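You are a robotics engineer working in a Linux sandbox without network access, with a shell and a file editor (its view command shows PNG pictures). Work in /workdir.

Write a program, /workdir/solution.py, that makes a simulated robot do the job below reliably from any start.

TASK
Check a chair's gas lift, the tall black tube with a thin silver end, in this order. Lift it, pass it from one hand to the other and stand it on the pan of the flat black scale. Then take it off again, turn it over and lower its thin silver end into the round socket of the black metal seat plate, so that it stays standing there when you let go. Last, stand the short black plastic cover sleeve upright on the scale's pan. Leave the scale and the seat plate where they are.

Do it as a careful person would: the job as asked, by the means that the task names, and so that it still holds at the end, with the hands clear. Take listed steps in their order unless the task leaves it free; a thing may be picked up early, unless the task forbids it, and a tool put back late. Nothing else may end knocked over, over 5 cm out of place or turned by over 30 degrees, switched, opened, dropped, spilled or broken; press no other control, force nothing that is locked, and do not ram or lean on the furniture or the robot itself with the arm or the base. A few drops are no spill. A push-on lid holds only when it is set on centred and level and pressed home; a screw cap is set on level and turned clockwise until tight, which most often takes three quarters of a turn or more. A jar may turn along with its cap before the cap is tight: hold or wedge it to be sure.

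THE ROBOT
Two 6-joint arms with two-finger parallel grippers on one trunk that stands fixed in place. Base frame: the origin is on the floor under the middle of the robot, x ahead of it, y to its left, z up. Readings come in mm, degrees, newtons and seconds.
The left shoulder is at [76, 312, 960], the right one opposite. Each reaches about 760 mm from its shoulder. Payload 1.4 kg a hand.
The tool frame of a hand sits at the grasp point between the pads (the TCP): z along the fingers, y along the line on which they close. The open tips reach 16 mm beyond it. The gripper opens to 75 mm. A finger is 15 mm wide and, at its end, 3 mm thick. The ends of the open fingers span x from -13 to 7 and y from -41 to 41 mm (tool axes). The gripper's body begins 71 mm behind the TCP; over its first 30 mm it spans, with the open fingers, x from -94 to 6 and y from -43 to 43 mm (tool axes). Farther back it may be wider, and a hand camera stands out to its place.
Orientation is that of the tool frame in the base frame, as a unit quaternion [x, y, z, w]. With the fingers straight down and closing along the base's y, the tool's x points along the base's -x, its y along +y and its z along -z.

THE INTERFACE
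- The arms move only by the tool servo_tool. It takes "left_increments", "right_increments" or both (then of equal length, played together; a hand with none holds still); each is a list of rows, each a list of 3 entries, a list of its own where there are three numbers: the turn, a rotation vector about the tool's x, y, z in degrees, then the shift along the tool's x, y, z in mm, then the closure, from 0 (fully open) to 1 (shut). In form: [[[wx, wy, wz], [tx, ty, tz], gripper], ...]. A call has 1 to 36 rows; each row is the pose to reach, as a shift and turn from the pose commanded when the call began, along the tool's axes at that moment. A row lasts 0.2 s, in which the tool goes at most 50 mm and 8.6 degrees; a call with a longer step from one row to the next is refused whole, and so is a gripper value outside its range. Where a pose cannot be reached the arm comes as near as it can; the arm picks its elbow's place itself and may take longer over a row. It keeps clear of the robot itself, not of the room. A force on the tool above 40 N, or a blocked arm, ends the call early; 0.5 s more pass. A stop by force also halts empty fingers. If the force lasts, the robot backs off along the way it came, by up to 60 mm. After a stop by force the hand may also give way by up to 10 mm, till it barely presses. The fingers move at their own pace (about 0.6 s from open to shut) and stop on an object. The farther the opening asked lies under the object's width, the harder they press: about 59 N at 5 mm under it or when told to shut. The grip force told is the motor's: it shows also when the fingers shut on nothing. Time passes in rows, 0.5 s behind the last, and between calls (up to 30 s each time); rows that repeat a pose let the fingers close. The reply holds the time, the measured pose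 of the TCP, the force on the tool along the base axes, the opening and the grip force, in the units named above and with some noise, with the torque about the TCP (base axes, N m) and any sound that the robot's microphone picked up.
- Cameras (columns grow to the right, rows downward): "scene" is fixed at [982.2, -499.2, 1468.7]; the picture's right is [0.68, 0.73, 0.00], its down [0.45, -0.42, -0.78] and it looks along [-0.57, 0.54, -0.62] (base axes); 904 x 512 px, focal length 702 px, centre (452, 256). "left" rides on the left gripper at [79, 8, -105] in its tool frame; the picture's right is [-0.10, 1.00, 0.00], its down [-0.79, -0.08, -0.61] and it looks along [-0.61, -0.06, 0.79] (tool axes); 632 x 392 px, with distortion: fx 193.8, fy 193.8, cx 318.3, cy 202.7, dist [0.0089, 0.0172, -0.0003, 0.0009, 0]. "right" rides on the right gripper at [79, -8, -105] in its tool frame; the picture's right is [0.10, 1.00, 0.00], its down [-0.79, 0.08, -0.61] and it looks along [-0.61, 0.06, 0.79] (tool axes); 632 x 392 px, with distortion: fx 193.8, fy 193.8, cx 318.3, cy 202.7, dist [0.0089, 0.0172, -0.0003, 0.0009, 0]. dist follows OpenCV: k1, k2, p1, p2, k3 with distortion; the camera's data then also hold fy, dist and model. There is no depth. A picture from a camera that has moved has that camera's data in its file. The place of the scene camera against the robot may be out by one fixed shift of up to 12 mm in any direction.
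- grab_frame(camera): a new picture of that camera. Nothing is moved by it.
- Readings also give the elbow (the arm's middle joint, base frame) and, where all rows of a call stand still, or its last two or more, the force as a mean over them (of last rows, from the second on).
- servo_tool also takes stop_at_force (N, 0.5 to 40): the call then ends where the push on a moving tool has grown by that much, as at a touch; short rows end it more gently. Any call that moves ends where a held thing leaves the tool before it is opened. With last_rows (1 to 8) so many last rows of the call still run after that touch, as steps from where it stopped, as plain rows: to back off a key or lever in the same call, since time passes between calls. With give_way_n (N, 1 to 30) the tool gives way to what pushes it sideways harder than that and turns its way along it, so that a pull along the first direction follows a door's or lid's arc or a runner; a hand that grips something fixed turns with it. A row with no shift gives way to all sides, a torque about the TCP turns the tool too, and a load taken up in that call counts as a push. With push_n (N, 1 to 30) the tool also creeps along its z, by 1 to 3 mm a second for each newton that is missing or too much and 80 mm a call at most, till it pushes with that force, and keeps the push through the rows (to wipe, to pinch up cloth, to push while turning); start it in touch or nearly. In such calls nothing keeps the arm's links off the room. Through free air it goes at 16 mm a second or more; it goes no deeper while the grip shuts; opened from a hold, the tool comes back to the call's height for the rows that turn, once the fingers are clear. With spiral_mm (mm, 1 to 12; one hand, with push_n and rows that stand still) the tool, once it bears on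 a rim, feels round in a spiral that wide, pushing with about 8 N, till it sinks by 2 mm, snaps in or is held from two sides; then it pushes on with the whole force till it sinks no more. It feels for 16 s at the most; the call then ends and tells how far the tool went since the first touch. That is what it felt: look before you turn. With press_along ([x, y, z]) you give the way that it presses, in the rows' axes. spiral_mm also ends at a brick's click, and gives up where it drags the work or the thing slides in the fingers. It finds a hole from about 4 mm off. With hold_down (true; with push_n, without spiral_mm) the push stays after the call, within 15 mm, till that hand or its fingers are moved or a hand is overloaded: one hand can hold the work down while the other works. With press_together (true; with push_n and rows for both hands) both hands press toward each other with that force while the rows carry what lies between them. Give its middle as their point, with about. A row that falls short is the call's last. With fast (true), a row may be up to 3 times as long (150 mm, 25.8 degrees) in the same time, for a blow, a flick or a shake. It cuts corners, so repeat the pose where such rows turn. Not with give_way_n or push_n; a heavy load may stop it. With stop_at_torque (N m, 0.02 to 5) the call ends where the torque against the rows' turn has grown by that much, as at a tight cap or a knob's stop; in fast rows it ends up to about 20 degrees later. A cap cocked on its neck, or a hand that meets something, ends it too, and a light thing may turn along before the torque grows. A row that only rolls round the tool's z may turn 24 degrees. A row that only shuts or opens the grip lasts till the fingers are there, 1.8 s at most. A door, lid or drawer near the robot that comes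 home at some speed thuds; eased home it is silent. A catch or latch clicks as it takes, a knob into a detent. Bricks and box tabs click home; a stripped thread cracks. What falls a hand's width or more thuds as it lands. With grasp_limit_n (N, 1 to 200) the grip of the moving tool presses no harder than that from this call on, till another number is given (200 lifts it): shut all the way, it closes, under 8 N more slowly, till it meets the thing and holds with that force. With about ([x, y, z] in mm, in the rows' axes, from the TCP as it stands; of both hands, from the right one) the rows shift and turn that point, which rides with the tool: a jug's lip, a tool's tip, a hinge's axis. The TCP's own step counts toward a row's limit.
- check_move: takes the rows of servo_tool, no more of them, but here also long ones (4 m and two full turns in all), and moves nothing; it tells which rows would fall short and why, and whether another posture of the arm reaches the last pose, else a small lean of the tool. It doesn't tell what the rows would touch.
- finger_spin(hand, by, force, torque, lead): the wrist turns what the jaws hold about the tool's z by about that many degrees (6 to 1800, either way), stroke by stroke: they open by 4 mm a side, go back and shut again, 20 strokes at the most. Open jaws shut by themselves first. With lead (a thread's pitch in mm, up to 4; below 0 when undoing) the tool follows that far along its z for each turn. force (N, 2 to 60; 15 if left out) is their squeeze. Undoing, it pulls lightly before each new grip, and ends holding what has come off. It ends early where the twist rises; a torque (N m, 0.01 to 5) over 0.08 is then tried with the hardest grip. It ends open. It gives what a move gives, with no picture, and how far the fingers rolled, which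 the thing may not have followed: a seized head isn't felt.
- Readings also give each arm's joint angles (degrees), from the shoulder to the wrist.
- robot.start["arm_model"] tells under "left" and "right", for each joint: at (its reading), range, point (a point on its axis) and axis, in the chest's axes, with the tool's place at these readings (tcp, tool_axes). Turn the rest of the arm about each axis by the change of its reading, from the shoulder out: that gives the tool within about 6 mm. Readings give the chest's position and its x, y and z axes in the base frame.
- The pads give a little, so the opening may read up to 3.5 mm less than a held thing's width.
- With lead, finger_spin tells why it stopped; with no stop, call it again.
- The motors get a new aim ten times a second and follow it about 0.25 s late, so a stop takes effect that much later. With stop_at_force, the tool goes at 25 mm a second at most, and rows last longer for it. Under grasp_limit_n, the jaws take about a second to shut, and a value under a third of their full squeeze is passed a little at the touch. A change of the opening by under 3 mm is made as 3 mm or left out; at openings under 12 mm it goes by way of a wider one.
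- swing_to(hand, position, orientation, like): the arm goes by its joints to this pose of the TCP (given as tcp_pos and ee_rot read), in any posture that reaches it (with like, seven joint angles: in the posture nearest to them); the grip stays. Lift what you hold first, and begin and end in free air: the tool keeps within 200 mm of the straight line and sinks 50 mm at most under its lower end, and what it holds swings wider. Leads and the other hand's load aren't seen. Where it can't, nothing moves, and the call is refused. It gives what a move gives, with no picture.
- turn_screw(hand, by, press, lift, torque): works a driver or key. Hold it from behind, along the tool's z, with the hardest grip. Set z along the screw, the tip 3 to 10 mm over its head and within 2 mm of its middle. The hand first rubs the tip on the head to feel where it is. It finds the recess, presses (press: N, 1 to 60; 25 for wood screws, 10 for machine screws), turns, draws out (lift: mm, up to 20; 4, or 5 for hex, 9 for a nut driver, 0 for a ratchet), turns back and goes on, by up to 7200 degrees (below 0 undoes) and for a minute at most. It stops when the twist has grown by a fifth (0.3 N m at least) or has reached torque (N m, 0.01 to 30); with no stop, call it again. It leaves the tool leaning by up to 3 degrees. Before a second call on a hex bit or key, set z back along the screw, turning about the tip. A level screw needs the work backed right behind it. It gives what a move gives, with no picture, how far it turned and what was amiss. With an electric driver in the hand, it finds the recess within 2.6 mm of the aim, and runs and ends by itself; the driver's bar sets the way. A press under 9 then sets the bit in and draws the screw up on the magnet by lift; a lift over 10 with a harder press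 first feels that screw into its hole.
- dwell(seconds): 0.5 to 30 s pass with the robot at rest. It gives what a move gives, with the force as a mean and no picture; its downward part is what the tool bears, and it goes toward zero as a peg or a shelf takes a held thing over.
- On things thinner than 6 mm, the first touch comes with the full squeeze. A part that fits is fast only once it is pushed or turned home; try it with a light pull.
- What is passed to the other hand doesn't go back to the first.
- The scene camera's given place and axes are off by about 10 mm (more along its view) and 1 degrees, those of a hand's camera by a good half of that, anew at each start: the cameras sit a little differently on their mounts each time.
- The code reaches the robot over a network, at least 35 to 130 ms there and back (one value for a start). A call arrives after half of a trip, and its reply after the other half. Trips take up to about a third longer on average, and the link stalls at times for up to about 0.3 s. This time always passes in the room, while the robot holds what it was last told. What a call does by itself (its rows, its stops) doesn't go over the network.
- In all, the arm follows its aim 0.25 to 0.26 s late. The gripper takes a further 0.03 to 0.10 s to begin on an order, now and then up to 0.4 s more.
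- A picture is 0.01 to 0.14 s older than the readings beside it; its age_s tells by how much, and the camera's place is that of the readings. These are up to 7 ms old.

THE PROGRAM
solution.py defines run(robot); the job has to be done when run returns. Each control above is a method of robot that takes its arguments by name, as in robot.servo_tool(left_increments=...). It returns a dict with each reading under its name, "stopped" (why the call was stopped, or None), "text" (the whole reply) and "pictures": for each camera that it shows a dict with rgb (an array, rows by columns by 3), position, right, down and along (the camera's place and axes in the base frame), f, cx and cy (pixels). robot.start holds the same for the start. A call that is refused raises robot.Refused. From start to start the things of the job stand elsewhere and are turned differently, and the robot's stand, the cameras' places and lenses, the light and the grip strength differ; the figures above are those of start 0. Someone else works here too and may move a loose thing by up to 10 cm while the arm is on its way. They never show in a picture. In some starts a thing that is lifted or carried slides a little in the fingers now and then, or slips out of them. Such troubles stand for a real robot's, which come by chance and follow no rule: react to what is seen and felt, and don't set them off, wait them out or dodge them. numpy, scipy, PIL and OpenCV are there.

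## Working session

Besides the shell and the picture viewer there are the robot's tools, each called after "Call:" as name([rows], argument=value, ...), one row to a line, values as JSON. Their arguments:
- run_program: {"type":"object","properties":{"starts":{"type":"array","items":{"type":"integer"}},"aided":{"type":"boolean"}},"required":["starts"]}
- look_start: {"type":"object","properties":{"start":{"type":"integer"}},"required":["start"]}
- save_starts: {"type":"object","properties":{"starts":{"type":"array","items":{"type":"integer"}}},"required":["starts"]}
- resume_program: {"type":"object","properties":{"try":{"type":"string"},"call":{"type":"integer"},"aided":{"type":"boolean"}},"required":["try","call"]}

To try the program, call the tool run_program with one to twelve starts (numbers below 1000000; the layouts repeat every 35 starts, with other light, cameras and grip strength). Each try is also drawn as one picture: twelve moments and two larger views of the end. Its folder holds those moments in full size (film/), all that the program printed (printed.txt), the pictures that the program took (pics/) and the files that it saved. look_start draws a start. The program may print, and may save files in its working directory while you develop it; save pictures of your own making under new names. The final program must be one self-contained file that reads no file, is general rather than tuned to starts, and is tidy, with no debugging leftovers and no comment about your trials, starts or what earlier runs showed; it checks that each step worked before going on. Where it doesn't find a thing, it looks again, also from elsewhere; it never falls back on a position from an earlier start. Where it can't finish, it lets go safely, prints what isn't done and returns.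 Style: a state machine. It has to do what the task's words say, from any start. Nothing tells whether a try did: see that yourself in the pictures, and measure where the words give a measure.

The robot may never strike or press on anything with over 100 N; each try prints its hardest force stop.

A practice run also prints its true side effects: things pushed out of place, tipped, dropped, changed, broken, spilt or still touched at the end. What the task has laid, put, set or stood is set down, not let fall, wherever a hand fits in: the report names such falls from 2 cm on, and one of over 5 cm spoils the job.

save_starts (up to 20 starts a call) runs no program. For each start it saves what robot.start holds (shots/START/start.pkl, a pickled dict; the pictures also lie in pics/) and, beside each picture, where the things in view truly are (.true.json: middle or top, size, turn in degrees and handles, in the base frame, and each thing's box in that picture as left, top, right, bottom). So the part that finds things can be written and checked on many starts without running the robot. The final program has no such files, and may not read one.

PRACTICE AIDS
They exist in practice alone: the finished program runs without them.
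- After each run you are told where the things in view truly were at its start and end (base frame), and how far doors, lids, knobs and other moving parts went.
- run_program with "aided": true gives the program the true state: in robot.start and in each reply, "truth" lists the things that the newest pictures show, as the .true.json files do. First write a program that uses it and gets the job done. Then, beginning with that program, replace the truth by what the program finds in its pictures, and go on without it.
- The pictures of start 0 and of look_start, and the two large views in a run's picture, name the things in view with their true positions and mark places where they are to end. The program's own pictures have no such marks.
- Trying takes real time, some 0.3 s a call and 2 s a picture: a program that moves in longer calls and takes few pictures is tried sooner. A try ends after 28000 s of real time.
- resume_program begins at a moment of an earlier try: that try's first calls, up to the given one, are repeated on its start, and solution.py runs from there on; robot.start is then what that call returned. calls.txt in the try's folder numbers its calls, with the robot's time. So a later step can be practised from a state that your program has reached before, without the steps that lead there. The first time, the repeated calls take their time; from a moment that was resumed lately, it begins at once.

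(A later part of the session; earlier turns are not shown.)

```bash
cd /workdir && cat src/d_arm.py
```

```text
# ---------------------------------------------------------------- the arms

class Trouble(Exception):
    """A step did not go as it should."""


def camera_pose(picture):
    axes = np.column_stack([picture["right"], picture["down"], picture["along"]])
    return pose(Rotation.from_matrix(axes).as_matrix(), picture["position"])


def between(a, b, step=2.5):
    return np.linspace(a, b, int(np.abs(b - a).max() / step) + 2)


def eased(poses, mm, degrees):
    """Indices into a dense list of poses that make rows with a gentle start and a creeping stop."""
    steps = np.array([gap_between(a, b) for a, b in zip(poses, poses[1:])]) / [mm, degrees]
    way, marks = np.r_[0, np.cumsum(np.linalg.norm(steps, axis=1) + 1e-6)], [0.0]
    while marks[-1] < way[-1]:
        marks.append(marks[-1] + np.clip(min(len(marks) / 3, 0.3 * (way[-1] - marks[-1])), 0.07, 1))
    return np.interp(marks[1:], way, np.arange(len(way)))


def play(commands, **options):
    """Send equally long lists of commanded postures, one for each arm that is to move, and come to rest."""
    arms = list(commands)
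    commands = {arm: np.clip(np.r_[c, [c[-1]] * 2], arm.kin.low + 0.3, arm.kin.high - 0.3) for arm, c in commands.items()}
    while len(commands[arms[0]]):
        reply = arms[0].robot.servo_tool(**{arm.name + "_increments": arm.rows(commands[arm][:36]) for arm in arms}, **options)
        short = re.search(r"out of reach.*?row (\d+).*", reply["text"])
        done = int(short[1]) if short else 36
        for arm in arms:
            arm.aim, commands[arm] = commands[arm][:done][-1], commands[arm][done:]
        for arm in (arms[0], arms[0].other):
            arm.read(reply)
        if reply["stopped"] or short:
            for arm in arms:
                arm.aim = arm.q if reply["stopped"] else arm.aim
                arm.sore_spots.append(arm.q)
            raise Trouble(reply["stopped"] or short[0])


class Arm:
    """One arm: what it reads, what it was told, and where its hand truly is.

    The true hand is the read posture plus an error in each joint, a shift of the whole and a
    small turn of the tool; these twelve errors are learnt from the pictures. They tend to cancel
    where the hand points down in front of the shoulder. The joints are springs with friction, so
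    a command has to lead its posture; each joint's law for that is learnt from the moves."""

    HAND_DOWN = np.array([0, 10, -5, 85, 0, 0.0])
    FIRST_DOUBT = np.array([0.7, 0.7, 0.9, 3.0, 1.8, 2.0, 3.0, 3.0, 3.0, 0.4, 0.4, 0.4])
    PLAY = np.array([0.2, 0.25, 0.25, 0.6, 0.6, 0.6, 0.9, 0.9, 0.9, 0.15, 0.15, 0.15])
    STIFFNESS = np.array([80.0, 80, 80, 10, 10, 10])
    FRICTION = np.array([[0.17, 0.02, 0.18, 0.2, 0.17, 0.2], [0.06, 0.068, 0.065, 0.035, 0.035, 0.05]])
    OWN_WEIGHT, OWN_BALANCE = np.array([0, 33, 15, 8, 8, 0.0]), (-44, 0, -110)
    RUN_UP = np.array([0.35, 0.3, 0.5, 0.6, 0.6, 0.6])
    TREMOR = np.array([0.5, -1.2, 0.9, -1.0, 1.0, 1.0])

    def __init__(self, robot, name):
        self.robot, self.name, self.other = robot, name, None
        self.kin = Kinematics(robot.start["arm_model"][name], np.array(robot.start["chest position"]))
        root = np.diag(self.FIRST_DOUBT)
        root[6:9, :6] = -self.twists(self.HAND_DOWN)[:3] * self.FIRST_DOUBT[:6]
        self.error, self.doubt = np.zeros(12), root @ root.T
        self.law = np.c_[np.ones(6), self.FRICTION.T, np.zeros(6)]
        self.law_doubt = np.tile(np.diag([0.05, 0.07, 0.012, 0.2]) ** 2, (6, 1, 1))
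        self.closure, self.load, self.bearing, self.sample_view = 0.0, None, 0.0, None
        self.hand, self.sore_spots = Node(np.eye(4)), []
        self.read(robot.start)
        self.aim, self.seen_at = self.q, self.q
        self.nominal_mount = inverse(self.hand.world()) @ camera_pose(robot.start["pictures"][name])
        self.mount = Node(self.nominal_mount, spread(4.5, 4.5, 5.5, 0.35, 0.35, 0.35), self.hand)

    def read(self, reply):
        self.gap = reply[self.name + "_finger_gap"]
        q = self.kin.posture(reply[self.name + "_joint angles"])
        J = self.twists(q)[:3]
        self.q = q + J.T @ np.linalg.solve(J @ J.T + 4 * np.eye(3), reply[self.name + "_tcp_pos"] - self.kin.forward(q)[:3, 3])
        self.place_hand()

    # -- where the hand truly is

    def twists(self, q, point=(0, 0, 0)):
        """The shift of a point of the tool, and the tool's turn, for one degree of each joint."""
        shoulder, elbow, pitch, centre, link, T = self.kin.chain(q)
        axes = np.stack([0 * elbow + UP] + [link[..., 1]] * 3 + [link[..., 2], T[..., :3, 2]], -2)
        pivots = np.stack([0 * elbow + self.kin.foot, shoulder, elbow, pitch, centre, centre], -2)
        at = T[..., :3, 3] + T[..., :3, :3] @ np.asarray(point, float)
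        return np.swapaxes(np.concatenate([np.radians(np.cross(axes, at[..., None, :] - pivots)), axes], -1), -1, -2)

    def pose_at(self, q):
        """Where the hand truly is at read postures."""
        return pose(None, self.error[6:9]) @ self.kin.forward(q + self.error[:6]) @ pose(rot(self.error[9:]))

    def posture_for(self, T):
        """The read postures that truly put the hand at T, and by how much they are out of reach."""
        q, short = self.kin.solve(pose(None, -self.error[6:9]) @ T @ pose(rot(-self.error[9:])))
        return q - self.error[:6], short

    def place_hand(self):
        T = self.pose_at(self.q)
        self.doubt_root = np.linalg.cholesky(self.doubt)
        ways = np.c_[self.twists(self.q + self.error[:6]), np.eye(6, 3), np.r_[np.zeros((3, 3)), T[:3, :3]]]
        self.hand.reset(T, ways @ self.doubt_root)

    def loosen(self, share):
        self.doubt = self.doubt + np.diag((share * self.PLAY) ** 2)
        self.place_hand()

    def before_looking(self):
        moved = np.abs(self.q - self.seen_at).max()
        self.loosen(min(0.05 + 0.25 * min(moved, 1) + moved / 40, 1.3))
        self.seen_at = self.q

    def after_looking(self):
        """Take over what was found out about the hand."""
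        T = self.hand.world()
        self.error = self.error + self.doubt_root @ self.hand.z
        self.doubt = self.doubt_root @ self.hand.covariance @ self.doubt_root.T + 1e-6 * np.eye(12)
        bare = self.kin.forward(self.q + self.error[:6])
        self.error[6:] = np.r_[T[:3, 3] - bare[:3, 3], rotvec(bare[:3, :3].T @ T[:3, :3])]
        self.place_hand()

    # -- bulk

    LINKS, FINGERS, CAMERA, LOAD = slice(4), slice(6, 10), 15, slice(16, None)

    def hand_capsules(self, gap=None):
        """The fingers, the gripper's body, the camera's stalk and the camera, in the tool frame."""
        y = (self.gap if gap is None else gap) / 2
        eye = self.nominal_mount[:3, 3] + [5, 0, -7]
        fingers = [[1, s * (y + 2), 10, 3, s * (y + 14), -55, 6] for s in (-1, 1)]
        fingers += [[-6, s * (y + 2), 9, -52, s * (y + 14), -60, 7] for s in (-1, 1)]
        wide = max(y + 8, 30)
        return np.array(fingers + [[x, -wide, -88, x, wide, -88, 18] for x in (-10, -44, -78)]
                        + [[-44, 0, -115, -44, 0, -160, 33], [-20, 0, -150, *eye, 7], [*eye, *eye, 15.5]])

    def capsules(self, q, gap=None, load=None):
        """Capsules round the arm at read postures: its links, the wrist, the hand, then a load (shape, grip)."""
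        shoulder, elbow, pitch, centre, link, _ = self.kin.chain(q + self.error[:6])
        pitch, centre = pitch + self.error[6:9], centre + self.error[6:9]
        crank = elbow + 33 * unit(np.cross(pitch - elbow, link[..., 1])) + 0.16 * (pitch - elbow)
        links = [(shoulder - 70 * UP, shoulder, 45), (shoulder, elbow, 45),
                 (crank - 26 * link[..., 1], crank + 26 * link[..., 1], 50), (crank, pitch, 46),
                 (pitch, centre, 36), (centre, centre + 45 * link[..., 2], 33)]
        links = np.stack([np.concatenate([a, b, np.full(a.shape[:-1] + (1,), r)], -1) for a, b, r in links], -2)
        parts = self.hand_capsules(gap)
        if load is not None:
            parts = np.r_[parts, moved_capsules(load[1], load[0].capsules)]
        T = self.pose_at(q)
        ends = [np.einsum("...ij,kj->...ki", T[..., :3, :3], parts[:, k:k + 3]) + T[..., None, :3, 3] for k in (0, 3)]
        return np.concatenate([links, np.concatenate(ends + [0 * ends[0][..., :1] + parts[:, 6:]], -1)], -2)

    def carried(self):
        return None if self.load is None else (self.load.shape, self.load.local())

    def holds(self):
        return self.closure > 0 and self.gap > 12

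    # -- moving

    def wind_up(self, q, point, weight):
        """The degrees by which each joint's spring is wound up to bear a weight at a point of the tool."""
        rise = self.twists(q + self.error[:6], point)[..., 2, :]
        return np.degrees(np.degrees(rise) / 1000 * weight / self.STIFFNESS)

    def sag(self, q, load):
        """The degrees by which each joint's command has to lead to bear a load (shape, grip)."""
        return 0 * q if load is None else self.wind_up(q, apply(load[1], load[0].BALANCE * UP), load[0].WEIGHT)

    def terms(self, q, way):
        """The terms of the joints' laws: sag, plain friction, friction that grows with torque, an offset."""
        sag = self.sag(q, self.carried()) * self.bearing
        torque = np.abs(sag + self.wind_up(q, self.OWN_BALANCE, self.OWN_WEIGHT))
        return np.stack([sag, 0 * sag + way, torque * way, 0 * sag + 1], -1)

    def command(self, q, way=0.0):
        """The commands that hold postures, with the borne share of the load, when reached going one way."""
        return q + (self.terms(q, way) * self.law).sum(-1)

    def learn(self, way, noise, moved):
        """Bring the joints' laws into line with where a move through free air came to rest."""
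        miss = self.aim - self.command(self.q, way)
        if np.abs(miss).max() < 2.0 and self.kin.bend(self.q) > 28:
            self.law_doubt = self.law_doubt + np.diag([0, 0.3, 0, 1]) ** 2 * (0.08 + min(moved / 80, 0.25)) ** 2
            h = self.terms(self.q, way)
            spread_h = np.einsum("jab,jb->ja", self.law_doubt, h)
            gain = spread_h / ((h * spread_h).sum(1) + noise ** 2)[:, None]
            self.law = self.law + gain * miss[:, None]
            self.law[:, 1:3] = np.maximum(self.law[:, 1:3], [0.02, 0.01])
            self.law_doubt = self.law_doubt - gain[:, :, None] * spread_h[:, None, :]

    def rows(self, commands):
        steps = inverse(self.kin.forward(self.aim)) @ self.kin.forward(commands)
        return [[rotvec(step[:3, :3]).tolist(), step[:3, 3].tolist(), self.closure] for step in steps]

    def follow(self, path, mm=28.0, degrees=5.5, free=True):
        """Go through read postures; free says that nothing is touched on the way."""
        corners = np.r_[[self.q], path]
        dense = np.concatenate([[self.q]] + [between(a, b, 1.0)[1:] for a, b in zip(corners, corners[1:])])
        resting, anchor = self.command(self.q), self.q
        ways = [np.clip((self.aim - resting) / (self.command(self.q, 1.0) - resting), -1, 1)]
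        for q in dense[1:]:
            moves = np.abs(q - anchor) > 0.04
            ways.append(np.where(moves, np.sign(q - anchor), ways[-1]))
            anchor = np.where(moves, q, anchor)
        commands = np.r_[[self.aim], self.command(dense[1:], np.array(ways[1:]))]
        at = eased(self.kin.forward(commands), mm, degrees)
        play({self: np.column_stack([np.interp(at, np.arange(len(dense)), column) for column in commands.T])})
        if free:
            moved = np.abs(self.q - dense[0])
            self.learn(ways[-1], np.where(moved > 0.1, 0.03 + mm / 250, 0.2), moved.max())

    def line(self, T, mm=16.0, free=True):
        """Bring the hand straight to a pose."""
        here = self.hand.world()
        path = self.posture_for(np.array([blend(here, T, s) for s in np.linspace(0, 1, 13)[1:]]))[0]
        if np.abs(np.diff(np.r_[[self.q], path], axis=0)).max() > 28 or self.kin.slack(path).min() < -3:
            raise Trouble(f"the {self.name} arm can't go straight on")
        self.follow(path, mm, mm / 5, free)

    def run_up(self, start, end):
        """Come to a posture from beyond another, with every joint going one way: that repeats best."""
        self.follow([start - self.RUN_UP * np.where(end - start > -0.15, 1, -1), end], 7.0, 1.4)

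    def go_on(self, start, end, count=20):
        """Carry the last move on, slowly, by the step between two postures."""
        play({self: np.linspace(self.aim, self.aim + self.command(end) - self.command(start), count + 1)[1:]})

    def tremble(self, count=10):
        """A dying tremor, which frees what sticks."""
        s = np.arange(count + 1)[:, None]
        play({self: self.aim + self.TREMOR * (-1) ** s * (1 - s / count)})

    def shift_load(self, bearing, T=None, count=7):
        """Commands that take up or give off the load's weight, with the hand where it is or at T."""
        self.bearing = bearing
        self.loosen(1.0)
        return np.linspace(self.aim, self.command(self.q if T is None else self.posture_for(T)[0]), count + 1)[1:]

    def wait(self, rows, **options):
        play({self: np.array([self.aim] * rows)}, **options)

    def grip(self, closure, **options):
        self.closure = closure
        self.wait(4, **options)
```

```bash
cd /workdir && cat src/h_job.py
```

```text
# ---------------------------------------------------------------- the job

# Grips, each with a cost. ROD_UP and ROD_DOWN take the tube so that the hand is at ease with that end up or down.
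BY_THE_ROD = [(grip_of(235, dip, 6), cost) for dip, cost in ((40, 0), (28, 4), (52, 4))]
ROD_UP = [(grip_of(128, dip, depth), (dip - 18) / 3 - (depth + 2) / 2) for dip in (18, 30) for depth in (-2, -9)]
ROD_DOWN = [(grip_of(112, dip, depth, True), abs(dip - 18) / 4 - (depth + 2) / 2) for dip in (18, 11, 27) for depth in (-2, -9)]
ROUND_THE_COVER = [(grip_of(height, dip, depth), (45 - dip) / 10 + (3 - depth) / 4 + max(-14 - depth, 0) ** 2 / 12)
                   for height, dip in ((34, 45), (40, 34), (51, 26), (60, 21), (64.5, 18.5))
                   for depth in (3, -4, -10, -15, -19, -23, -26, -28)]
BY_AN_END = [(grip_of(height, dip, -11, flipped), abs(dip) / 15) for height in (230, 265, 35)
             for dip in (0, 25, -25, 50, -50) for flipped in (False, True)]
SURE_HOLD = -20.0


class Job(Hands):
    """A state machine: each state is a method that gives the next one.

    Most of them return to decide, which goes by how things stand, so the work is taken up again
    at the right step after any trouble."""

    AGAINST_THE_ROOM = ([0, -10, -20, 15, 0, 0], [40, -10, -15, 25, 0, 0], [20, -5, -10, 40, 0, 0])
    OVER_THE_TABLE = ([-12, 8, -10, 85, 0, 0], [24, 12, -12, 85, 0, 0], [0, 30, -38, 85, 0, 0], [55, 0, -10, 85, 0, 0])
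    MOST_STEPS, MOST_TROUBLES, MOST_FETCHES = 80, 14, 4

    def __init__(self, robot):
        super().__init__(robot)
        self.mishaps = (Trouble, robot.Refused, ArithmeticError, LookupError, ValueError)
        self.passed = self.weighed = self.seated = self.covered = False
        self.fetches = 0

    @property
    def lift(self):
        return self.world.things[Lift]

    @property
    def cover(self):
        return self.world.things[Cover]

    @property
    def holder(self):
        return next((arm for arm in self.arms if arm.load is not None), None)

    def run(self):
        state, troubles = self.survey, 0
        for _ in range(self.MOST_STEPS):
            try:
                state = state()
            except self.mishaps as trouble:
                print(f"Trouble in {state.__name__}: {trouble}")
                state, troubles = self.recover, troubles + 1
            if state is None:
                return print("The gas lift is weighed and stands in the socket; the cover sleeve stands on the scale.")
            if troubles > self.MOST_TROUBLES:
                break
        self.give_up()

    def decide(self):
        world, arm = self.world, self.holder
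        if world.missing():
            return self.search
        if not world.bare.any():
            return self.chart
        self.seated = self.weighed and world.in_socket()
        self.covered = self.covered and self.seated and world.on_pan(self.cover)
        if arm is None:
            return self.inspect if self.covered else self.take_cover if self.seated else self.take_lift
        if arm.load is self.cover:
            return self.stand_cover
        rod_down, height = arm.load.local()[0, 2] > 0, height_of(arm.load.local())
        if rod_down:
            return self.fetch_cover if self.weighed else self.lay_down
        if not self.passed:
            return self.pass_over if arm is self.left and height > Lift.TUBE else self.stand_aside
        return self.lay_down if self.weighed and abs(height - Lift.BALANCE) < 35 else self.weigh

    # -- finding things

    def survey(self):
        """Calibrate the cameras and find the things in the scene camera's picture."""
        world = self.world
        world.register_scene()
        for shape in world.missing():
            fit, T = world.find(shape, world.views["scene"])
            if fit > PLAIN:
                world.rest(shape, T, 6)
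        self.look()
        for arm in self.arms:
            pictures, postures = [self.robot.start["pictures"][arm.name]], list(self.AGAINST_THE_ROOM)
            while world.calibrate_mount(arm, pictures) < 0.88 and postures:
                self.go(arm, self.mirrored(arm, postures.pop()))
                pictures.append(self.robot.grab_frame(camera=arm.name)["pictures"][arm.name])
        self.look(*self.arms)
        return self.decide

    def search(self):
        """Look for what is missing with all cameras, from here and then from elsewhere."""
        world = self.world
        guesses = {shape: (LIKELY, None) for shape in world.missing()}
        for arm, q in [(None, None)] + [(arm, q) for q in self.OVER_THE_TABLE for arm in self.arms]:
            if arm is not None and arm.load is None:
                self.park(arm.other)
                self.go(arm, self.mirrored(arm, q))
            self.look(*self.arms)
            for shape in world.missing():
                for view in world.views.values():
                    guesses[shape] = max(guesses[shape], world.seek(shape, view), key=lambda guess: guess[0])
                if guesses[shape][0] > PLAIN:
                    world.rest(shape, guesses[shape][1], 10)
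            if not world.missing():
                break
        for shape in world.missing():
            if guesses[shape][1] is None:
                raise Trouble(f"the {shape.name} isn't to be found")
            world.rest(shape, guesses[shape][1], 10)
        self.look(*self.arms)
        return self.decide

    def chart(self):
        """Map the bare table, where the lift can be laid down for a new grip."""
        for q in self.OVER_THE_TABLE[:2]:
            for view in self.world.views.values():
                self.world.map_table(view)
            self.go(self.right, self.mirrored(self.right, q))
            self.look(self.right)
        self.world.map_table(self.world.views["right"])
        return self.decide

    # -- the gas lift

    def grips_for_the_socket(self):
        """ROD_DOWN, with the costs raised by how hard each grip makes it to reach the socket."""
        seat = spun(self.world.seat(), SPINS)
        return [(grip, cost + ENOUGH - ease(self.right, seat @ inverse(grip), (self.lift.shape, grip)).max())
                for grip, cost in ROD_DOWN]

    def take_lift(self):
        left, right, stands = self.left, self.right, upright(self.lift.world())
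        if self.passed:
            ways = [(right, self.grips_for_the_socket())] * (self.weighed and not stands)
            ways += [(right, ROD_UP), (right, ROD_DOWN), (left, ROD_UP), (left, ROD_DOWN)]
        else:
            ways = [(left, BY_THE_ROD)] * stands + [(left, ROD_UP), (right, ROD_UP), (left, ROD_DOWN), (right, ROD_DOWN)]
        for arm, grips in ways:
            _, grip, spin = self.hold_for(arm, self.lift, grips)
            if grip is not None:
                if arm is left:
                    self.passed = self.weighed = False
                self.take(arm, self.lift, grip, spin)
                return self.decide
        return self.drag_lift

    def drag_lift(self):
        """The lift has rolled too far off to be lifted, so pinch one of its ends and drag it nearer."""
        world, lift, start = self.world, self.lift, self.lift.world()
        holds = [(arm, *self.hold_for(arm, lift, BY_AN_END)) for arm in self.arms]
        arm, _, grip, spin = max(holds, key=lambda hold: hold[1])
        if grip is None or upright(start):
            world.forget(lift)
            raise Trouble("no hand reaches the gas lift")
        ways = turn_about(2, np.arange(-45, 46, 15)) @ unit((arm.kin.foot - apply(start, Lift.BALANCE * UP)) * [1, 1, 0])
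        rolled = spun(start, spins_for(start)[:len(LEANS)])
        places = np.concatenate([pose(None, mm * way) @ rolled for mm in range(70, 260, 30) for way in ways])
        room = world.elbow_room(along(places, np.linspace(15, Lift.LENGTH - 15, 6))).min(-1)
        score = self.rate_hold(arm, places, lift.shape, grip, np.maximum(70 - room, 0) / 2)
        if not np.isfinite(score).any():
            raise Trouble("there is no room to drag the gas lift")
        self.park(arm.other)
        self.close_on(arm, lift, grip, spin)
        play({arm: arm.shift_load(0.4)})
        arm.line(places[score.argmax()] @ inverse(grip), 8.0, free=False)
        play({arm: arm.shift_load(0.0)})
        self.let_go(arm, places[score.argmax()], 15)
        return self.decide

    def pan_places(self, shape, spins):
        """Places on the pan, and a cost that grows toward its edge."""
        spots = grid_of(*[np.linspace(-1, 1, 9) * (half - shape.RADIUS - 8) for half in Scale.PAN_SIZE / 2], [0])
        places = [spun(pose(None, apply(self.world.things[Scale].world(), Scale.PAN + spot)), spins) for spot in spots]
        return np.concatenate(places), np.repeat(np.linalg.norm(spots, axis=1) / 5, len(spins))

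    def pass_over(self):
        """The left hand holds the lift by its rod low over or near the scale, and the right one takes the tube."""
        world, giver, taker, lift, grip = self.world, self.left, self.right, self.lift, ROD_UP[0][0]

        def take_over(place, giver_q):
            T = spun(place, SPINS) @ inverse(grip)
            cost = strain(taker, T) - ease(taker, raised(T, -60), (lift.shape, grip))
            return rate(world, taker, [(T, None), (backed(T, STANDOFF), None)], cost, gap=OPEN, skip=lift, other_q=giver_q)

        self.park(taker)
        places, cost = self.pan_places(lift.shape, SPINS[::2])
        score = rate(world, taker, [(places @ inverse(grip), (lift.shape, grip))], cost, skip=lift, other_q=self.PARKED)
        spot, options = places[score.argmax(), :3, 3], []
        for rise, nearer in ((65, 0), (105, 0), (65, 50), (85, 110)):
            place = pose(None, spot + rise * UP + nearer * unit((giver.kin.foot - spot) * [1, 1, 0]))
            T = spun(place, SPINS[::3]) @ inverse(lift.local())
            cost = strain(giver, T) + rise / 10 + nearer / 12
            given = rate(world, giver, [(T, giver.carried()), (backed(T, STANDOFF), None)], cost)
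            options += [(easy + take_over(place, q).max(), q) for easy, q in zip(given, giver.posture_for(T)[0]) if easy > -np.inf]
        best, q = max(options, key=lambda option: option[0], default=(-np.inf, None))
        if best == -np.inf:
            raise Trouble("the hands find no place to meet")
        self.go(giver, q)
        self.sight(lift, giver)
        self.close_on(taker, lift, grip, SPINS[take_over(lift.world(), giver.q).argmax()])
        giver.load = None
        play({giver: giver.shift_load(0.0), taker: taker.shift_load(1.0)})
        giver.grip(0.0)
        self.passed = True
        giver.line(backed(giver.hand.world(), STANDOFF))
        self.sight(lift, taker, giver)
        return self.decide

    def weigh(self):
        self.park(self.left)
        lift = self.put(self.right, self.place_for(self.right, *self.pan_places(self.lift.shape, SPINS)))
        self.right.wait(8)
        self.weighed = self.weighed or self.world.on_pan(lift)
        return self.decide

    def free_place(self, arm, stand, taker, grip):
        """A place on the bare table for what an arm holds, where an arm can take it with another grip."""
        world, shape = self.world, arm.load.shape
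        spots = world.cells[world.elbow_room(world.cells) > 30][::7 if stand else 2]
        places = np.tile(spun(np.eye(4), SPINS[::3]) if stand else lying(shape, np.arange(0, 360, 7.5)), (len(spots), 1, 1, 1))
        places[..., :3, 3] += spots[:, None]
        room = world.elbow_room(along(places, shape.BALANCE * np.array([0.1, 0.6, 1.1, 1.55, 2.35])))
        bulk_room = room[..., :4].min(-1)
        cost = np.maximum(100 - bulk_room, 0) / 8 + np.maximum(40 - room[..., 4], 0) / 15
        cost -= 2.0 * world.views["scene"].frames(places[..., :3, 3])
        if stand:
            cost = cost - ease(taker, places @ inverse(grip), (shape, grip)).max(1, keepdims=True)
            return self.place_for(arm, places.reshape(-1, 4, 4), cost.ravel())
        places, cost, fingers = places[bulk_room > 30], cost[bulk_room > 30], arm.load.local()[2, :3]
        spin = -np.degrees(np.arctan2(fingers[1], fingers[0]))
        laid = np.max([ease(arm, spun(places, spin + lean) @ inverse(arm.load.local()), arm.carried()) for lean in LEANS[:3]], axis=0)
        taken = np.max([self.rate_hold(taker, spun(places, lean), shape, grip, cost - laid + abs(lean) / 3)
                        for lean in LEANS[:3]], axis=0)
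        keep, cost = np.argsort(-taken)[:1500], laid - taken
        return self.place_for(arm, np.concatenate([spun(places[keep], spin + lean) for lean in LEANS]),
                              np.concatenate([cost[keep] + abs(lean) / 3 for lean in LEANS]))

    def stand_aside(self):
        """Stand the lift where the left hand can take it by the rod."""
        self.put(self.holder, self.free_place(self.holder, True, self.left, BY_THE_ROD[0][0]))
        return self.decide

    def lay_down(self):
        """Lay the lift on the table, to take it the other way round."""
        grip = min(self.grips_for_the_socket() if self.weighed else ROD_UP, key=lambda g: g[1])[0]
        self.put(self.holder, self.free_place(self.holder, False, self.holder, grip))
        return self.decide

    def insert(self):
        """Lower the rod into the socket, with the left camera watching, and let go."""
        arm, lift, world = self.right, self.lift, self.world
        T = spun(world.seat(), SPINS) @ inverse(lift.local())
        stages = [(raised(T, 75), arm.carried()), (T, None), (backed(T, STANDOFF), None)]
        score = rate(world, arm, stages, strain(arm, T), gap=OPEN, other_q=self.PARKED)
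        if not np.isfinite(score).any():
            return self.lay_down
        spin = SPINS[score.argmax()]

        def goal(tip_height, aside=0.0):
            return shifted(spun(world.seat(tip_height), spin), aside) @ inverse(lift.local())

        points = along(world.seat(Plate.RIM_HEIGHT), np.linspace(30, Lift.LENGTH, 6))
        self.go(arm, arm.posture_for(goal(Plate.RIM_HEIGHT + HOVER))[0])
        self.watch(self.left, points, arm.posture_for(goal(Plate.RIM_HEIGHT))[0])
        self.sight(lift, *self.arms[::-1])
        self.find_socket(goal)
        for _ in range(3):
            arm.line(goal(Plate.FLOOR_HEIGHT - 3), 7.0, free=False)
            play({arm: arm.shift_load(0.0)})
            arm.tremble()
            self.look(*self.arms)
            if np.linalg.norm(world.tip() - Plate.FLOOR_HEIGHT * UP) < 5:
                self.let_go(arm, world.seat(), 1.5)
                return self.decide
        raise Trouble("the rod sticks in the socket")

    def find_socket(self, goal, pecks=32):
        """Aim the rod's tip by sight and dip it; where it meets the rim, try again a little to the side.

        A tip that is pressed on the rim slides away from the shoulder, so the aim is a little short."""
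        arm, world = self.right, self.world
        inward = unit((arm.kin.foot - world.seat()[:3, 3]) * [1, 1, 0])

        def postures(*heights):
            return [arm.posture_for(goal(Plate.RIM_HEIGHT + height, aside))[0] for height in heights]

        for peck in range(pecks):
            aside = 0.7 * inward + 0.8 * np.sqrt(peck) * turn_about(2, 137.5 * peck)[:, 0]
            for _ in range(5):
                arm.run_up(*postures(18, 5))
                if np.linalg.norm((world.tip() - aside)[:2]) < 1.5:
                    self.look(*self.arms)
                    if np.linalg.norm((world.tip() - aside)[:2]) < 0.7:
                        break
            arm.go_on(*postures(world.tip()[2] - Plate.RIM_HEIGHT, -11))
            self.look(*self.arms)
            if world.tip()[2] < Plate.RIM_HEIGHT - 4 and np.linalg.norm(world.tip()[:2]) < 6:
                return
        raise Trouble("the rod doesn't find the socket")

    # -- the cover sleeve

    def cover_hold(self):
        """The best way to take the cover sleeve once the lift is in the socket: arm, score, grip, spin."""
        with self.world.supposing(self.lift, self.world.seat()):
            holds = [(arm, *self.hold_for(arm, self.cover, ROUND_THE_COVER)) for arm in self.arms]
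        return max(holds, key=lambda hold: hold[1])

    def hook_for(self, grip):
        """The lift's pose, from the cover sleeve's place, with the rod leaning into it; None if out of reach."""
        arm, spot, leans = self.right, self.cover.world()[:3, 3], np.arange(0, 37, 3)
        outward, load = unit((spot - arm.kin.foot) * [1, 1, 0]), (self.lift.shape, grip)
        tips = [pose(rot(lean * np.cross(outward, UP)), lean / 6 * outward + (Cover.LENGTH - 20) * UP) for lean in leans]
        hooks = np.concatenate([spun(tip @ pose(None, Lift.LENGTH * UP) @ HEAD_DOWN, SPINS) for tip in tips])
        T = pose(None, spot) @ hooks @ inverse(grip)
        cost = np.repeat(leans / 2, len(SPINS)) + strain(arm, T)
        score = rate(self.world, arm, [(T, load), (raised(T, HOVER), load)], cost, skip=self.cover, other_q=self.PARKED)
        return hooks[score.argmax()] if np.isfinite(score).any() and self.fetches < self.MOST_FETCHES else None

    def nearer_spot(self, hook):
        """A spot on the bare table to which the cover sleeve can be drawn, and where it is easy to take."""
        world, start, need = self.world, self.cover.world()[:3, 3], Cover.RADIUS + 8
        world.map_table(world.views["scene"])
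        spots = world.cells[np.linalg.norm(world.cells - start, axis=1) < 220]
        spots = spots[(world.elbow_room(spots) > need) & (world.off_flats((spots + start) / 2) > need)][::3]
        if len(spots) == 0:
            return None
        shifts = np.array([pose(None, spot) for spot in spots])
        drawn = rate(world, self.right, [(shifts @ hook @ inverse(self.lift.local()), self.right.carried())],
                     np.linalg.norm(spots - start, axis=1) / 25, skip=self.cover, other_q=self.PARKED)
        places, cost = (shifts[:, None] @ spun(np.eye(4), SPINS)).reshape(-1, 4, 4), np.repeat(-drawn, len(SPINS))
        with world.supposing(self.lift, world.seat()):
            score = np.max([self.rate_hold(arm, places, self.cover.shape, grip_of(51, 26, -4), cost) for arm in self.arms], axis=0)
        return places[score.argmax(), :3, 3] if np.isfinite(score).any() else None

    def fetch_cover(self):
        """Where the cover sleeve stands too far off for a sure grip, hook the rod into it and draw it nearer."""
        arm, world, lift = self.right, self.world, self.lift
        hook = self.hook_for(lift.local()) if self.cover_hold()[1] < SURE_HOLD else None
        end = None if hook is None else self.nearer_spot(hook)
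        if end is None:
            return self.insert
        self.fetches += 1

        def goal(spot, rise=0.0):
            return shifted(hook, spot + rise * UP) @ inverse(lift.local())

        start = self.cover.world()[:3, 3]
        self.go(arm, arm.posture_for(goal(start, HOVER + 15))[0])
        self.watch(self.left, along(shifted(hook, start), np.linspace(130, 330, 5)), arm.posture_for(goal(start))[0])
        for rise in (HOVER - 12, 0.0):
            self.sight(lift, arm, self.left)
            arm.line(goal(self.cover.world()[:3, 3], rise), 8.0, free=rise > 0)
        self.look(*self.arms)
        tip = apply(lift.world(), Lift.LENGTH * UP) - self.cover.world()[:3, 3]
        if tip[2] > Cover.LENGTH - 8 or np.linalg.norm(tip[:2]) > Cover.RADIUS:
            raise Trouble("the rod isn't in the cover sleeve")
        self.park(self.left)
        arm.line(goal(end + 10 * unit(end - start)), 8.0)
        arm.line(goal(end), 6.0)
        arm.line(goal(end, HOVER + 15), 10.0)
        self.sight(world.rest(self.cover.shape, pose(None, end), 10), arm)
        return self.decide

    def take_cover(self):
        arm, _, grip, spin = self.cover_hold()
        if grip is None:
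            return self.unseat
        self.take(arm, self.cover, grip, spin)
        return self.decide

    def unseat(self):
        """No hand reaches the cover sleeve, so take the lift out of the socket again to fetch it."""
        _, grip, spin = self.hold_for(self.right, self.lift, [way for way in ROD_DOWN if self.hook_for(way[0]) is not None])
        if grip is None:
            raise Trouble("the cover sleeve is out of reach")
        self.take(self.right, self.lift, grip, spin)
        return self.decide

    def stand_cover(self):
        arm = self.holder
        self.put(arm, self.place_for(arm, *self.pan_places(self.cover.shape, SPINS)))
        self.covered = True
        return self.decide

    # -- the end, and trouble

    def inspect(self):
        """With the hands clear, see that both things still stand where they should."""
        for arm in self.arms:
            self.park(arm)
        self.look(*self.arms)
        for arm, body in ((self.right, self.lift), (self.left, self.cover)):
            if not self.world.confirms(body):
                self.watch(arm, along(body.world(), np.linspace(0.3, 1.5, 4) * body.shape.BALANCE), arm.other.q)
                self.sight(body, arm)
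                self.park(arm)
        return None if self.world.in_socket() and self.world.on_pan(self.cover) else self.decide

    def recover(self):
        """Let things come to rest, free the hands and see how things stand."""
        self.left.wait(5)
        for arm in self.arms:
            if arm.load is not None and not arm.holds():
                self.world.forget(arm.load)
                arm.load, arm.bearing = None, 0.0
        for arm in sorted(self.arms, key=lambda a: a.load is not None):
            if arm.load is not None:
                play({arm: arm.shift_load(1.0)})
            elif arm.closure:
                arm.grip(0.0)
            if self.world.missing() or clearance(self.world, arm, arm.q) < 25:
                self.draw_back(arm)
        self.look(*self.arms)
        return self.decide if self.holder is None else self.check_load

    def check_load(self):
        """See how a load is held; one that stayed standing while the fingers slid up it is let go there."""
        arm, body = self.holder, self.holder.load
        self.look(*self.arms)
        T, foot = levelled(body.shape, body.world())
        rise = foot[2] - self.world.ground(body.shape, foot[None])[0]
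        if self.world.confirms(body) and body.world()[2, 2] > 0.98 and rise < 12:
            self.set_down(arm, raised(T, -rise))
        return self.decide

    def give_up(self):
        """Set down what is held, take the hands away and tell what is left to do."""
        arm = self.holder
        if arm is not None:
            with suppress(*self.mishaps):
                grip = arm.load.local()
                self.put(arm, self.free_place(arm, arm.load.shape.LENGTH < 100, arm, grip))
        if self.holder is not None:
            with suppress(*self.mishaps):
                self.touch_down(arm, arm.load.world(), np.arange(15, 400, 15))
            self.world.forget(arm.load)
            arm.load, arm.bearing = None, 0.0
        for arm in self.arms:
            with suppress(*self.mishaps):
                arm.grip(0.0)
                self.draw_back(arm)
                self.park(arm)
        steps = {"passing the gas lift from hand to hand": self.passed, "standing it on the scale": self.weighed,
                 "standing it in the socket": self.seated, "standing the cover sleeve on the scale": self.covered}
        print("Not done:", "; ".join(step for step, done in steps.items() if not done) or "the last check")


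def run(robot):
    Job(robot).run()
```

```bash
cd /workdir && cat src/f_plan.py src/g_hands.py
```

```text
# ---------------------------------------------------------------- choosing postures and ways

CLUTTER_HEIGHT, ENOUGH = 110.0, 15.0


def box_distance(capsules, T, low, high):
    """Distances from capsules to a box given in the frame T."""
    a, b = apply(inverse(T), capsules[..., :3]), apply(inverse(T), capsules[..., 3:6])
    points = a[..., None, :] + np.linspace(0, 1, 6)[:, None] * (b - a)[..., None, :]
    outside = np.maximum(low - points, points - high)
    distance = np.linalg.norm(np.maximum(outside, 0), axis=-1) + np.minimum(outside.max(-1), 0)
    return distance.min(-1) - capsules[..., 6]


def rooms(world, arm, q, load=None, gap=None, skip=None, other_q=None):
    """For each capsule of an arm at postures: the room to what is flat, and to everything else."""
    moving = arm.capsules(q, gap, load)
    fixed = [POLE, arm.other.capsules(arm.other.q if other_q is None else other_q) + [0, 0, 0, 0, 0, 0, 6]]
    below = np.minimum(moving[..., 2], moving[..., 5]) - moving[..., 6] - TABLE
    for body in world.things.values():
        if body not in (arm.load, skip) and (load is None or body.shape is not load[0]):
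            fixed.append(moved_capsules(body.world(), body.shape.capsules))
            if body.shape.slab is not None:
                below = np.minimum(below, box_distance(moving, body.world(), -body.shape.slab, body.shape.slab))
    room = capsule_distance(moving, np.concatenate(fixed))
    room[..., 2:] = np.minimum(room[..., 2:], box_distance(moving[..., 2:, :], np.eye(4), Chest.LOW, Chest.HIGH))
    ahead, behind = moving[..., arm.CAMERA:, None, :], moving[..., None, arm.LINKS, :]
    fold = segment_distance(ahead[..., :3], ahead[..., 3:6], behind[..., :3], behind[..., 3:6]) - ahead[..., 6] - behind[..., 6]
    room[..., arm.CAMERA:] = np.minimum(room[..., arm.CAMERA:], fold.min(-1))
    return below, room


def clearance(world, arm, q):
    """The least room round an arm and its load at postures."""
    return np.minimum(*rooms(world, arm, q, arm.carried())).min(-1)


def headroom(world, arm, q):
    """How far an arm and its load stay from what may stand where the table isn't known to be bare."""
    capsules = arm.capsules(q, load=arm.carried())[..., arm.LINKS.stop:, :]
    ends = capsules[..., :6].reshape(capsules.shape[:-1] + (2, 3))
    if Lift in world.things:
        room = np.maximum(ends[..., 2] - TABLE - CLUTTER_HEIGHT, world.elbow_room(ends))
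    else:
        room = ends[..., 2] - TABLE - Lift.LENGTH
    return (room.min(-1) - capsules[..., 6]).min(-1)


def find_way(world, arm, goal):
    """Postures that lead to the goal with room to spare, or None; less room is asked near both ends."""
    def room_at(q):
        return np.stack([clearance(world, arm, q), headroom(world, arm, q)], -1)

    def clear(a, b):
        q = between(a, b)
        away = np.abs(q[:, None] - ends).max(-1)
        need = (end_room - 3 + away[..., None] * [0.8, 1.5]).min(1)
        return (room_at(q) >= np.minimum(need, margins)).all()

    ends = np.array([arm.q, goal])
    end_room = room_at(ends)
    for margins in ((28, 10), (22, -np.inf), (12, -np.inf)):
        way = [goal] if clear(arm.q, goal) else detour(arm, goal, clear)
        if way:
            return way
    return None


def detour(arm, goal, clear, turns=700):
    """Grow trees of postures from both ends until they meet, and cut the way's corners."""
    random, start = np.random.default_rng(1), arm.q
    trees = [[[start]], [[goal]]]
    for turn in range(turns):
        grown, facing = trees[turn % 2], trees[1 - turn % 2]
        aim = start + random.uniform() * (goal - start) + random.normal(size=6) * min(8 + turn / 10, 50)
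        aim = np.clip(aim, arm.kin.low + 8, arm.kin.high - 8)
        branch = min(grown, key=lambda b: np.abs(b[-1] - aim).sum())
        aim = branch[-1] + (aim - branch[-1]) * min(1, random.uniform(8, 30) / np.abs(aim - branch[-1]).max())
        if ease_of(arm, aim, arm.carried()) < 4 or not clear(branch[-1], aim):
            continue
        grown.append(branch + [aim])
        other = min(facing, key=lambda b: np.abs(b[-1] - aim).sum())
        if clear(aim, other[-1]):
            way = grown[-1] + other[::-1] if turn % 2 == 0 else other + grown[-1][::-1]
            kept = [0]
            while kept[-1] < len(way) - 1:
                last = kept[-1]
                kept.append(next(k for k in range(len(way) - 1, last, -1) if k == last + 1 or clear(way[last], way[k])))
            return [way[k] for k in kept[1:]]
    return None


def grip_of(height, dip, depth=0.0, flipped=False):
    """The pose in the tool frame of an upright round thing, taken with dipped fingers.

    The grasp point is at a height and a depth beyond the thing's axis; flipped gives the grip
    that has dipped fingers when the thing is upside down."""
    R = (HEAD_DOWN[:3, :3] if flipped else np.eye(3)) @ tool_axes(0.0, dip)
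    return inverse(pose(R, [depth, 0, height]))


def raised(T, mm):
    T = np.array(T)
    T[..., 2, 3] += mm
    return T


def backed(T, mm):
    return T @ pose(None, [0, 0, -mm])


def ease_of(arm, q, load=None):
    """The degrees left to a joint limit, a straight elbow or a wrist that lines up two joints."""
    slack = np.minimum(arm.kin.slack(q), arm.kin.slack(q + arm.sag(q, load)))
    return np.min([slack, 78 - np.abs(q[..., 4]), (arm.kin.bend(q + arm.error[:6]) - 9.5) / 2.5], axis=0)


def ease(arm, T, load=None):
    """How easy tool poses are; below zero they are out of reach."""
    q, short = arm.posture_for(T)
    return np.minimum(ease_of(arm, q, load) - short / 2, ENOUGH)


def rate(world, arm, stages, cost=0.0, most=1200, **situation):
    """Score ways of doing something; each stage is (tool poses, load), with one pose for each way.

    A way gets marks up to ENOUGH for its ease, its room over what is flat and its room elsewhere,
    and each has to be above zero. Its score is what the marks lack, plus its cost, below zero.
    The fingers, the camera and the load need less room, and the load may rest on what is flat."""
    marks = np.zeros((3, len(stages[0][0])))
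    marks[0] = np.min([ease(arm, T, load) for T, load in stages], axis=0)
    order = np.argsort(np.where(marks[0] > 0, cost - marks[0], np.inf))[:most]
    marks[1:, order] = ENOUGH
    for T, load in stages:
        below, room = rooms(world, arm, arm.posture_for(T[order])[0], load, **situation)
        below[:, np.r_[arm.FINGERS, arm.CAMERA - 1, arm.CAMERA]] *= 4
        below[:, arm.LOAD] += 100
        room[:, arm.FINGERS] *= 1.5
        room[:, arm.LOAD] *= 2
        marks[1:, order] = np.minimum(marks[1:, order], np.min([below, room], axis=-1) / 2)
    return np.where((marks > 0).all(0), (marks - ENOUGH).sum(0) - cost, -np.inf)


def strain(arm, T):
    """A cost that favours straight wrists and short moves, and shuns postures in which the arm was held up."""
    q = arm.posture_for(T)[0]
    sore = sum(np.exp(-(np.abs(q - spot).max(-1) / 15) ** 2) for spot in arm.sore_spots)
    return 0.03 * np.abs(q[..., 4]) + 0.01 * np.abs(q - arm.q).max(-1) + 6 * sore


def lookout(world, arm, points, other_q):
    """A posture from which an arm's camera sees points well, across the scene camera's line of sight."""
    random, count, middle = np.random.default_rng(1), 8000, points.mean(0)
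    heading, dip = random.uniform(-180, 180, count), random.uniform(12, 70, count)
    sight, distance = tool_axes(heading, dip)[..., 2], random.uniform(200, 600, count)
    T = np.tile(np.eye(4), (count, 1, 1))
    T[:, :3, :3] = tool_axes(heading + random.uniform(-40, 40, count), dip + random.uniform(5, 40, count))
    eyes = middle - distance[:, None] * sight
    T[:, :3, 3] = eyes - T[:, :3, :3] @ arm.mount.local()[:3, 3]
    easy = ease(arm, T) > 8
    T, eyes, heading, distance = T[easy], eyes[easy], heading[easy], distance[easy]
    q = arm.posture_for(T)[0]
    other = arm.other.capsules(other_q, load=arm.other.carried())
    below, room = rooms(world, arm, q, other_q=other_q)
    room = np.min([below - 20, room, capsule_distance(arm.capsules(q), other) - 25], axis=(0, 2))
    local = np.einsum("nji,nkj->nki", (T @ arm.mount.local())[:, :3, :3], points - eyes[:, None])
    seen = arm.sample_view.clear[arm.sample_view.index(arm.sample_view.pixels(local))] > 0
    blockers = np.r_[other[:arm.CAMERA], world.bulk(arm.other.load)]
    blockers = blockers[(segment_distance(points[:, None], points[:, None], blockers[:, :3], blockers[:, 3:6]) > blockers[:, 6]).all(0)]
    gaps = segment_distance(eyes[:, None, None], points[None, :, None], blockers[:, :3], blockers[:, 3:6]) - blockers[:, 6]
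    score = (seen & (gaps.min(-1) > 8)).mean(1) ** 2 / (distance + 150) * (room > 32) * (headroom(world, arm, q) > 12)
    score *= 0.25 + np.abs(np.sin(np.radians(heading) - np.arctan2(*(middle - world.scene.world()[:3, 3])[1::-1])))
    return q[(score * (1 - np.abs(q - arm.q).max(-1) / 900)).argmax()] if score.any() else None


# ---------------------------------------------------------------- taking and putting

SPINS, LEANS = np.arange(-180, 180, 3.0), np.array([0, -6, 6, -12, 12.0])
STANDOFF, HOVER, OPEN = 70.0, 50.0, 75.0


def spins_for(T):
    """The turns about a thing's own axis from which a hand may come."""
    if upright(T):
        return SPINS
    down = T[:3, :3].T @ -UP
    return np.degrees(np.arctan2(down[1], down[0])) + np.r_[LEANS, -20, 20, -28, 28, -37, 37, -46, 46]


def opening_for(body, grip):
    """The fingers come wide open, except to the rod of a lying lift, where the table is in their way."""
    thin = body.shape.radius_at(height_of(grip)) == Lift.ROD
    return 44.0 if thin and not upright(body.world()) else OPEN


class Hands:
    """The skills that the job is made of."""

    PARKED = np.array([42, -15, 0, 85, 0, 0.0])

    def __init__(self, robot):
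        self.robot = robot
        self.left, self.right = Arm(robot, "left"), Arm(robot, "right")
        self.left.other, self.right.other = self.right, self.left
        self.arms = (self.left, self.right)
        self.world = World(robot, {arm.name: arm for arm in self.arms})

    def mirrored(self, arm, q):
        """A posture of the left arm, for either."""
        return np.array(q, float) * ([1] * 6 if arm is self.left else [-1, 1, 1, 1, -1, -1])

    def go(self, arm, q):
        """Move to a posture by a clear way, more gently with a load; an idle arm makes room if need be."""
        if np.abs(q - arm.q).max() < 1.5:
            return
        way = find_way(self.world, arm, q)
        if way is None and arm.other.load is None:
            aside = find_way(self.world, arm.other, self.mirrored(arm.other, self.PARKED))
            if aside is not None:
                arm.other.follow(aside)
                way = find_way(self.world, arm, q)
        if way is None:
            raise Trouble(f"the {arm.name} arm finds no clear way")
        arm.follow(way, *((32.0, 6.0) if arm.load is None else (24.0, 4.5)))

    def park(self, arm):
        self.go(arm, self.mirrored(arm, self.PARKED))

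    def draw_back(self, arm):
        """Take a hand, with what it holds, straight away from what it is close to."""
        here = arm.hand.world()
        moves = [raised(here, HOVER), raised(backed(here, HOVER / 2), HOVER / 2)]
        for T in [backed(here, STANDOFF), backed(here, HOVER)] * (arm.load is None) + moves:
            room = clearance(self.world, arm, np.array([arm.q, arm.posture_for(T)[0]]))
            if ease(arm, T, arm.carried()) > -3 and room[1] > min(room[0] - 3, 5):
                return arm.line(T)

    # -- looking

    def look(self, *arms):
        """Look with the scene camera and those of some arms; things that have gone astray are trouble."""
        for arm in self.arms:
            if arm.load is not None and not arm.holds():
                raise Trouble(f"the {arm.load.shape.name} has left the fingers")
        moved = self.world.look(*(arm.name for arm in arms))
        if moved:
            raise Trouble(f"the {moved[0].name} has been moved")

    def sight(self, body, arm, *watchers):
        """Look, and look again with an open mind, until an arm's camera bears out where a thing is."""
        for doubt, share in ((0, 0.58), (2.5, 0.52), (4, 0.45)):
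            if doubt:
                arm.loosen(doubt)
                self.world.loosen(body, 4 * doubt)
            self.look(arm, *watchers)
            blind = self.world.shown(body, self.world.views[arm.name]) is None
            if self.world.confirms(body, None if blind or body.parent is not None else arm.name, share):
                return
        if body.parent is None:
            self.world.forget(body)
        raise Trouble(f"the {body.shape.name} isn't seen where it should be")

    def watch(self, arm, points, other_q):
        """Bring an arm's camera to where it sees points, out of the way of a posture of the other arm."""
        q = lookout(self.world, arm, points, other_q)
        if q is not None:
            self.go(arm, q)

    # -- taking

    def rate_hold(self, arm, places, shape, grip, cost):
        """Score taking a thing with a grip, and lifting it, were it at each of some places."""
        T, body = places @ inverse(grip), self.world.things[type(shape)]
        stages = [(T, None), (backed(T, STANDOFF), None), (raised(T, HOVER), (shape, grip))]
        return rate(self.world, arm, stages, cost + strain(arm, T), gap=opening_for(body, grip), skip=body,
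                    other_q=self.mirrored(arm.other, self.PARKED))

    def hold_for(self, arm, body, grips):
        """The best way for an arm to take a thing with one of some (grip, cost): score, grip, spin."""
        best, spins = (-np.inf, None, None), spins_for(body.world())
        for grip, cost in sorted(grips, key=lambda g: g[1]):
            if -cost > best[0]:
                score = self.rate_hold(arm, spun(body.world(), spins), body.shape, grip, cost)
                best = max(best, (score.max(), grip, spins[score.argmax()]), key=lambda hold: hold[0])
        return best

    def close_on(self, arm, body, grip, spin):
        """Come up to a thing in steps, correcting by sight, and close the fingers on it."""
        def wish():
            return spun(body.world(), spin) @ inverse(grip)

        def goal(back):
            return arm.pose_at(arm.posture_for(backed(wish(), back))[0])

        def come_to(back, lead=0.0):
            T = goal(back)
            arm.line(shifted(T, lead), free=back > 0)
            miss = (arm.hand.world() - T)[:3, 3]
            if np.linalg.norm(miss) > 20:
                arm.sore_spots.append(arm.q)
                raise Trouble(f"the {arm.name} hand is held up")
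            self.sight(body, arm, *watchers)
            if ease(arm, wish()) < -1:
                raise Trouble(f"the {body.shape.name} needs another grip")
            return miss

        watchers = [arm.other] * (body.parent is not None)
        if opening_for(body, grip) < OPEN:
            arm.grip(1 - opening_for(body, grip) / OPEN)
        above = raised(goal(STANDOFF), HOVER)
        if not watchers and gap_between(arm.hand.world(), above)[0] > 100 and ease(arm, above) > 2:
            if clearance(self.world, arm, arm.posture_for(above)[0]) > 25:
                self.go(arm, arm.posture_for(above)[0])
                self.look(arm)
        self.go(arm, arm.posture_for(goal(STANDOFF))[0])
        self.sight(body, arm, *watchers)
        come_to(32.0)
        lead = np.zeros(3)
        for tolerance in (3.5, 4.5, 6.0, 9.0):
            lead = np.clip(lead - 0.6 * come_to(0.0, lead), -5, 5)
            if gap_between(arm.hand.world(), goal(0.0))[0] < tolerance:
                break
            arm.line(goal(28.0))
        else:
            arm.sore_spots.append(arm.q)
            raise Trouble(f"the {arm.name} hand doesn't come to rest at the {body.shape.name}")
        arm.grip(1.0, grasp_limit_n=body.shape.SQUEEZE)
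        if not body.shape.fills(arm.gap, height_of(grip)):
            raise Trouble(f"the {arm.name} fingers didn't close on the {body.shape.name}")
        grip = inverse(arm.hand.world()) @ body.world()
        grip = turned(grip, align(grip[:3, 2], grip[:3, 2] * [1, 0, 1]), apply(grip, height_of(grip) * UP))
        grip[1, 3] = 0
        body.parent, arm.load = arm.hand, body
        body.reset(grip, slide_of(grip, 2.0))

    def take(self, arm, body, grip, spin):
        self.park(arm.other)
        self.close_on(arm, body, grip, spin)
        play({arm: arm.shift_load(1.0)})
        arm.line(raised(arm.hand.world(), HOVER))
        self.sight(body, arm)

    # -- putting

    def place_for(self, arm, places, cost):
        """The best of some places for what an arm holds."""
        T, load = places @ inverse(arm.load.local()), arm.carried()
        stages = [(T, load), (raised(T, HOVER), load), (backed(T, STANDOFF), None)]
        score = rate(self.world, arm, stages, cost + strain(arm, T), gap=OPEN)
        if not np.isfinite(score).any():
            raise Trouble(f"the {arm.name} arm has no place for the {arm.load.shape.name}")
        return places[score.argmax()]

    def put(self, arm, place):
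        """Set what an arm holds down at a place, let go and draw back; gives the thing at rest."""
        body = arm.load
        self.go(arm, arm.posture_for(raised(place @ inverse(body.local()), HOVER))[0])
        self.sight(body, arm)
        arm.line(raised(place @ inverse(body.local()), 14))
        self.look(arm)
        return self.set_down(arm, place)

    def set_down(self, arm, place):
        """The end of putting, from just over the place."""
        body = arm.load
        self.touch_down(arm, place)
        height = levelled(body.shape, place)[1][2]
        arm.hand.measured(levelled(body.shape, body.world())[1], height, 1.5)
        arm.after_looking()
        self.look(arm)
        T, point = levelled(body.shape, body.world())
        if gap_between(T, body.world())[1] > 3:
            arm.line(T @ inverse(body.local()), 6.0, free=False)
        return self.let_go(arm, raised(T, height - point[2]), 5)

    def touch_down(self, arm, place, depths=(9, 18, 28, 40)):
        """Lower a load onto a place until something bears it, and leave its weight to that."""
        body = arm.load
        for depth in depths:
            T = raised(place @ inverse(body.local()), -depth)
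            arm.line(T, 7.0, free=False)
            if arm.hand.world()[2, 3] > T[2, 3] + 5:
                reached = shifted(place, levelled(body.shape, body.world())[1] - levelled(body.shape, place)[1])
                return play({arm: arm.shift_load(0.0, raised(reached @ inverse(body.local()), -1.5))})
        raise Trouble(f"nothing bears the {body.shape.name}")

    def let_go(self, arm, T, mm):
        """Open the fingers on a thing that rests within some mm of T, draw back and see that it stays."""
        shape, arm.load = arm.load.shape, None
        body = self.world.rest(shape, T, mm)
        arm.grip(0.0)
        arm.loosen(0.8)
        arm.line(backed(arm.hand.world(), STANDOFF))
        self.sight(body, arm)
        return body
```

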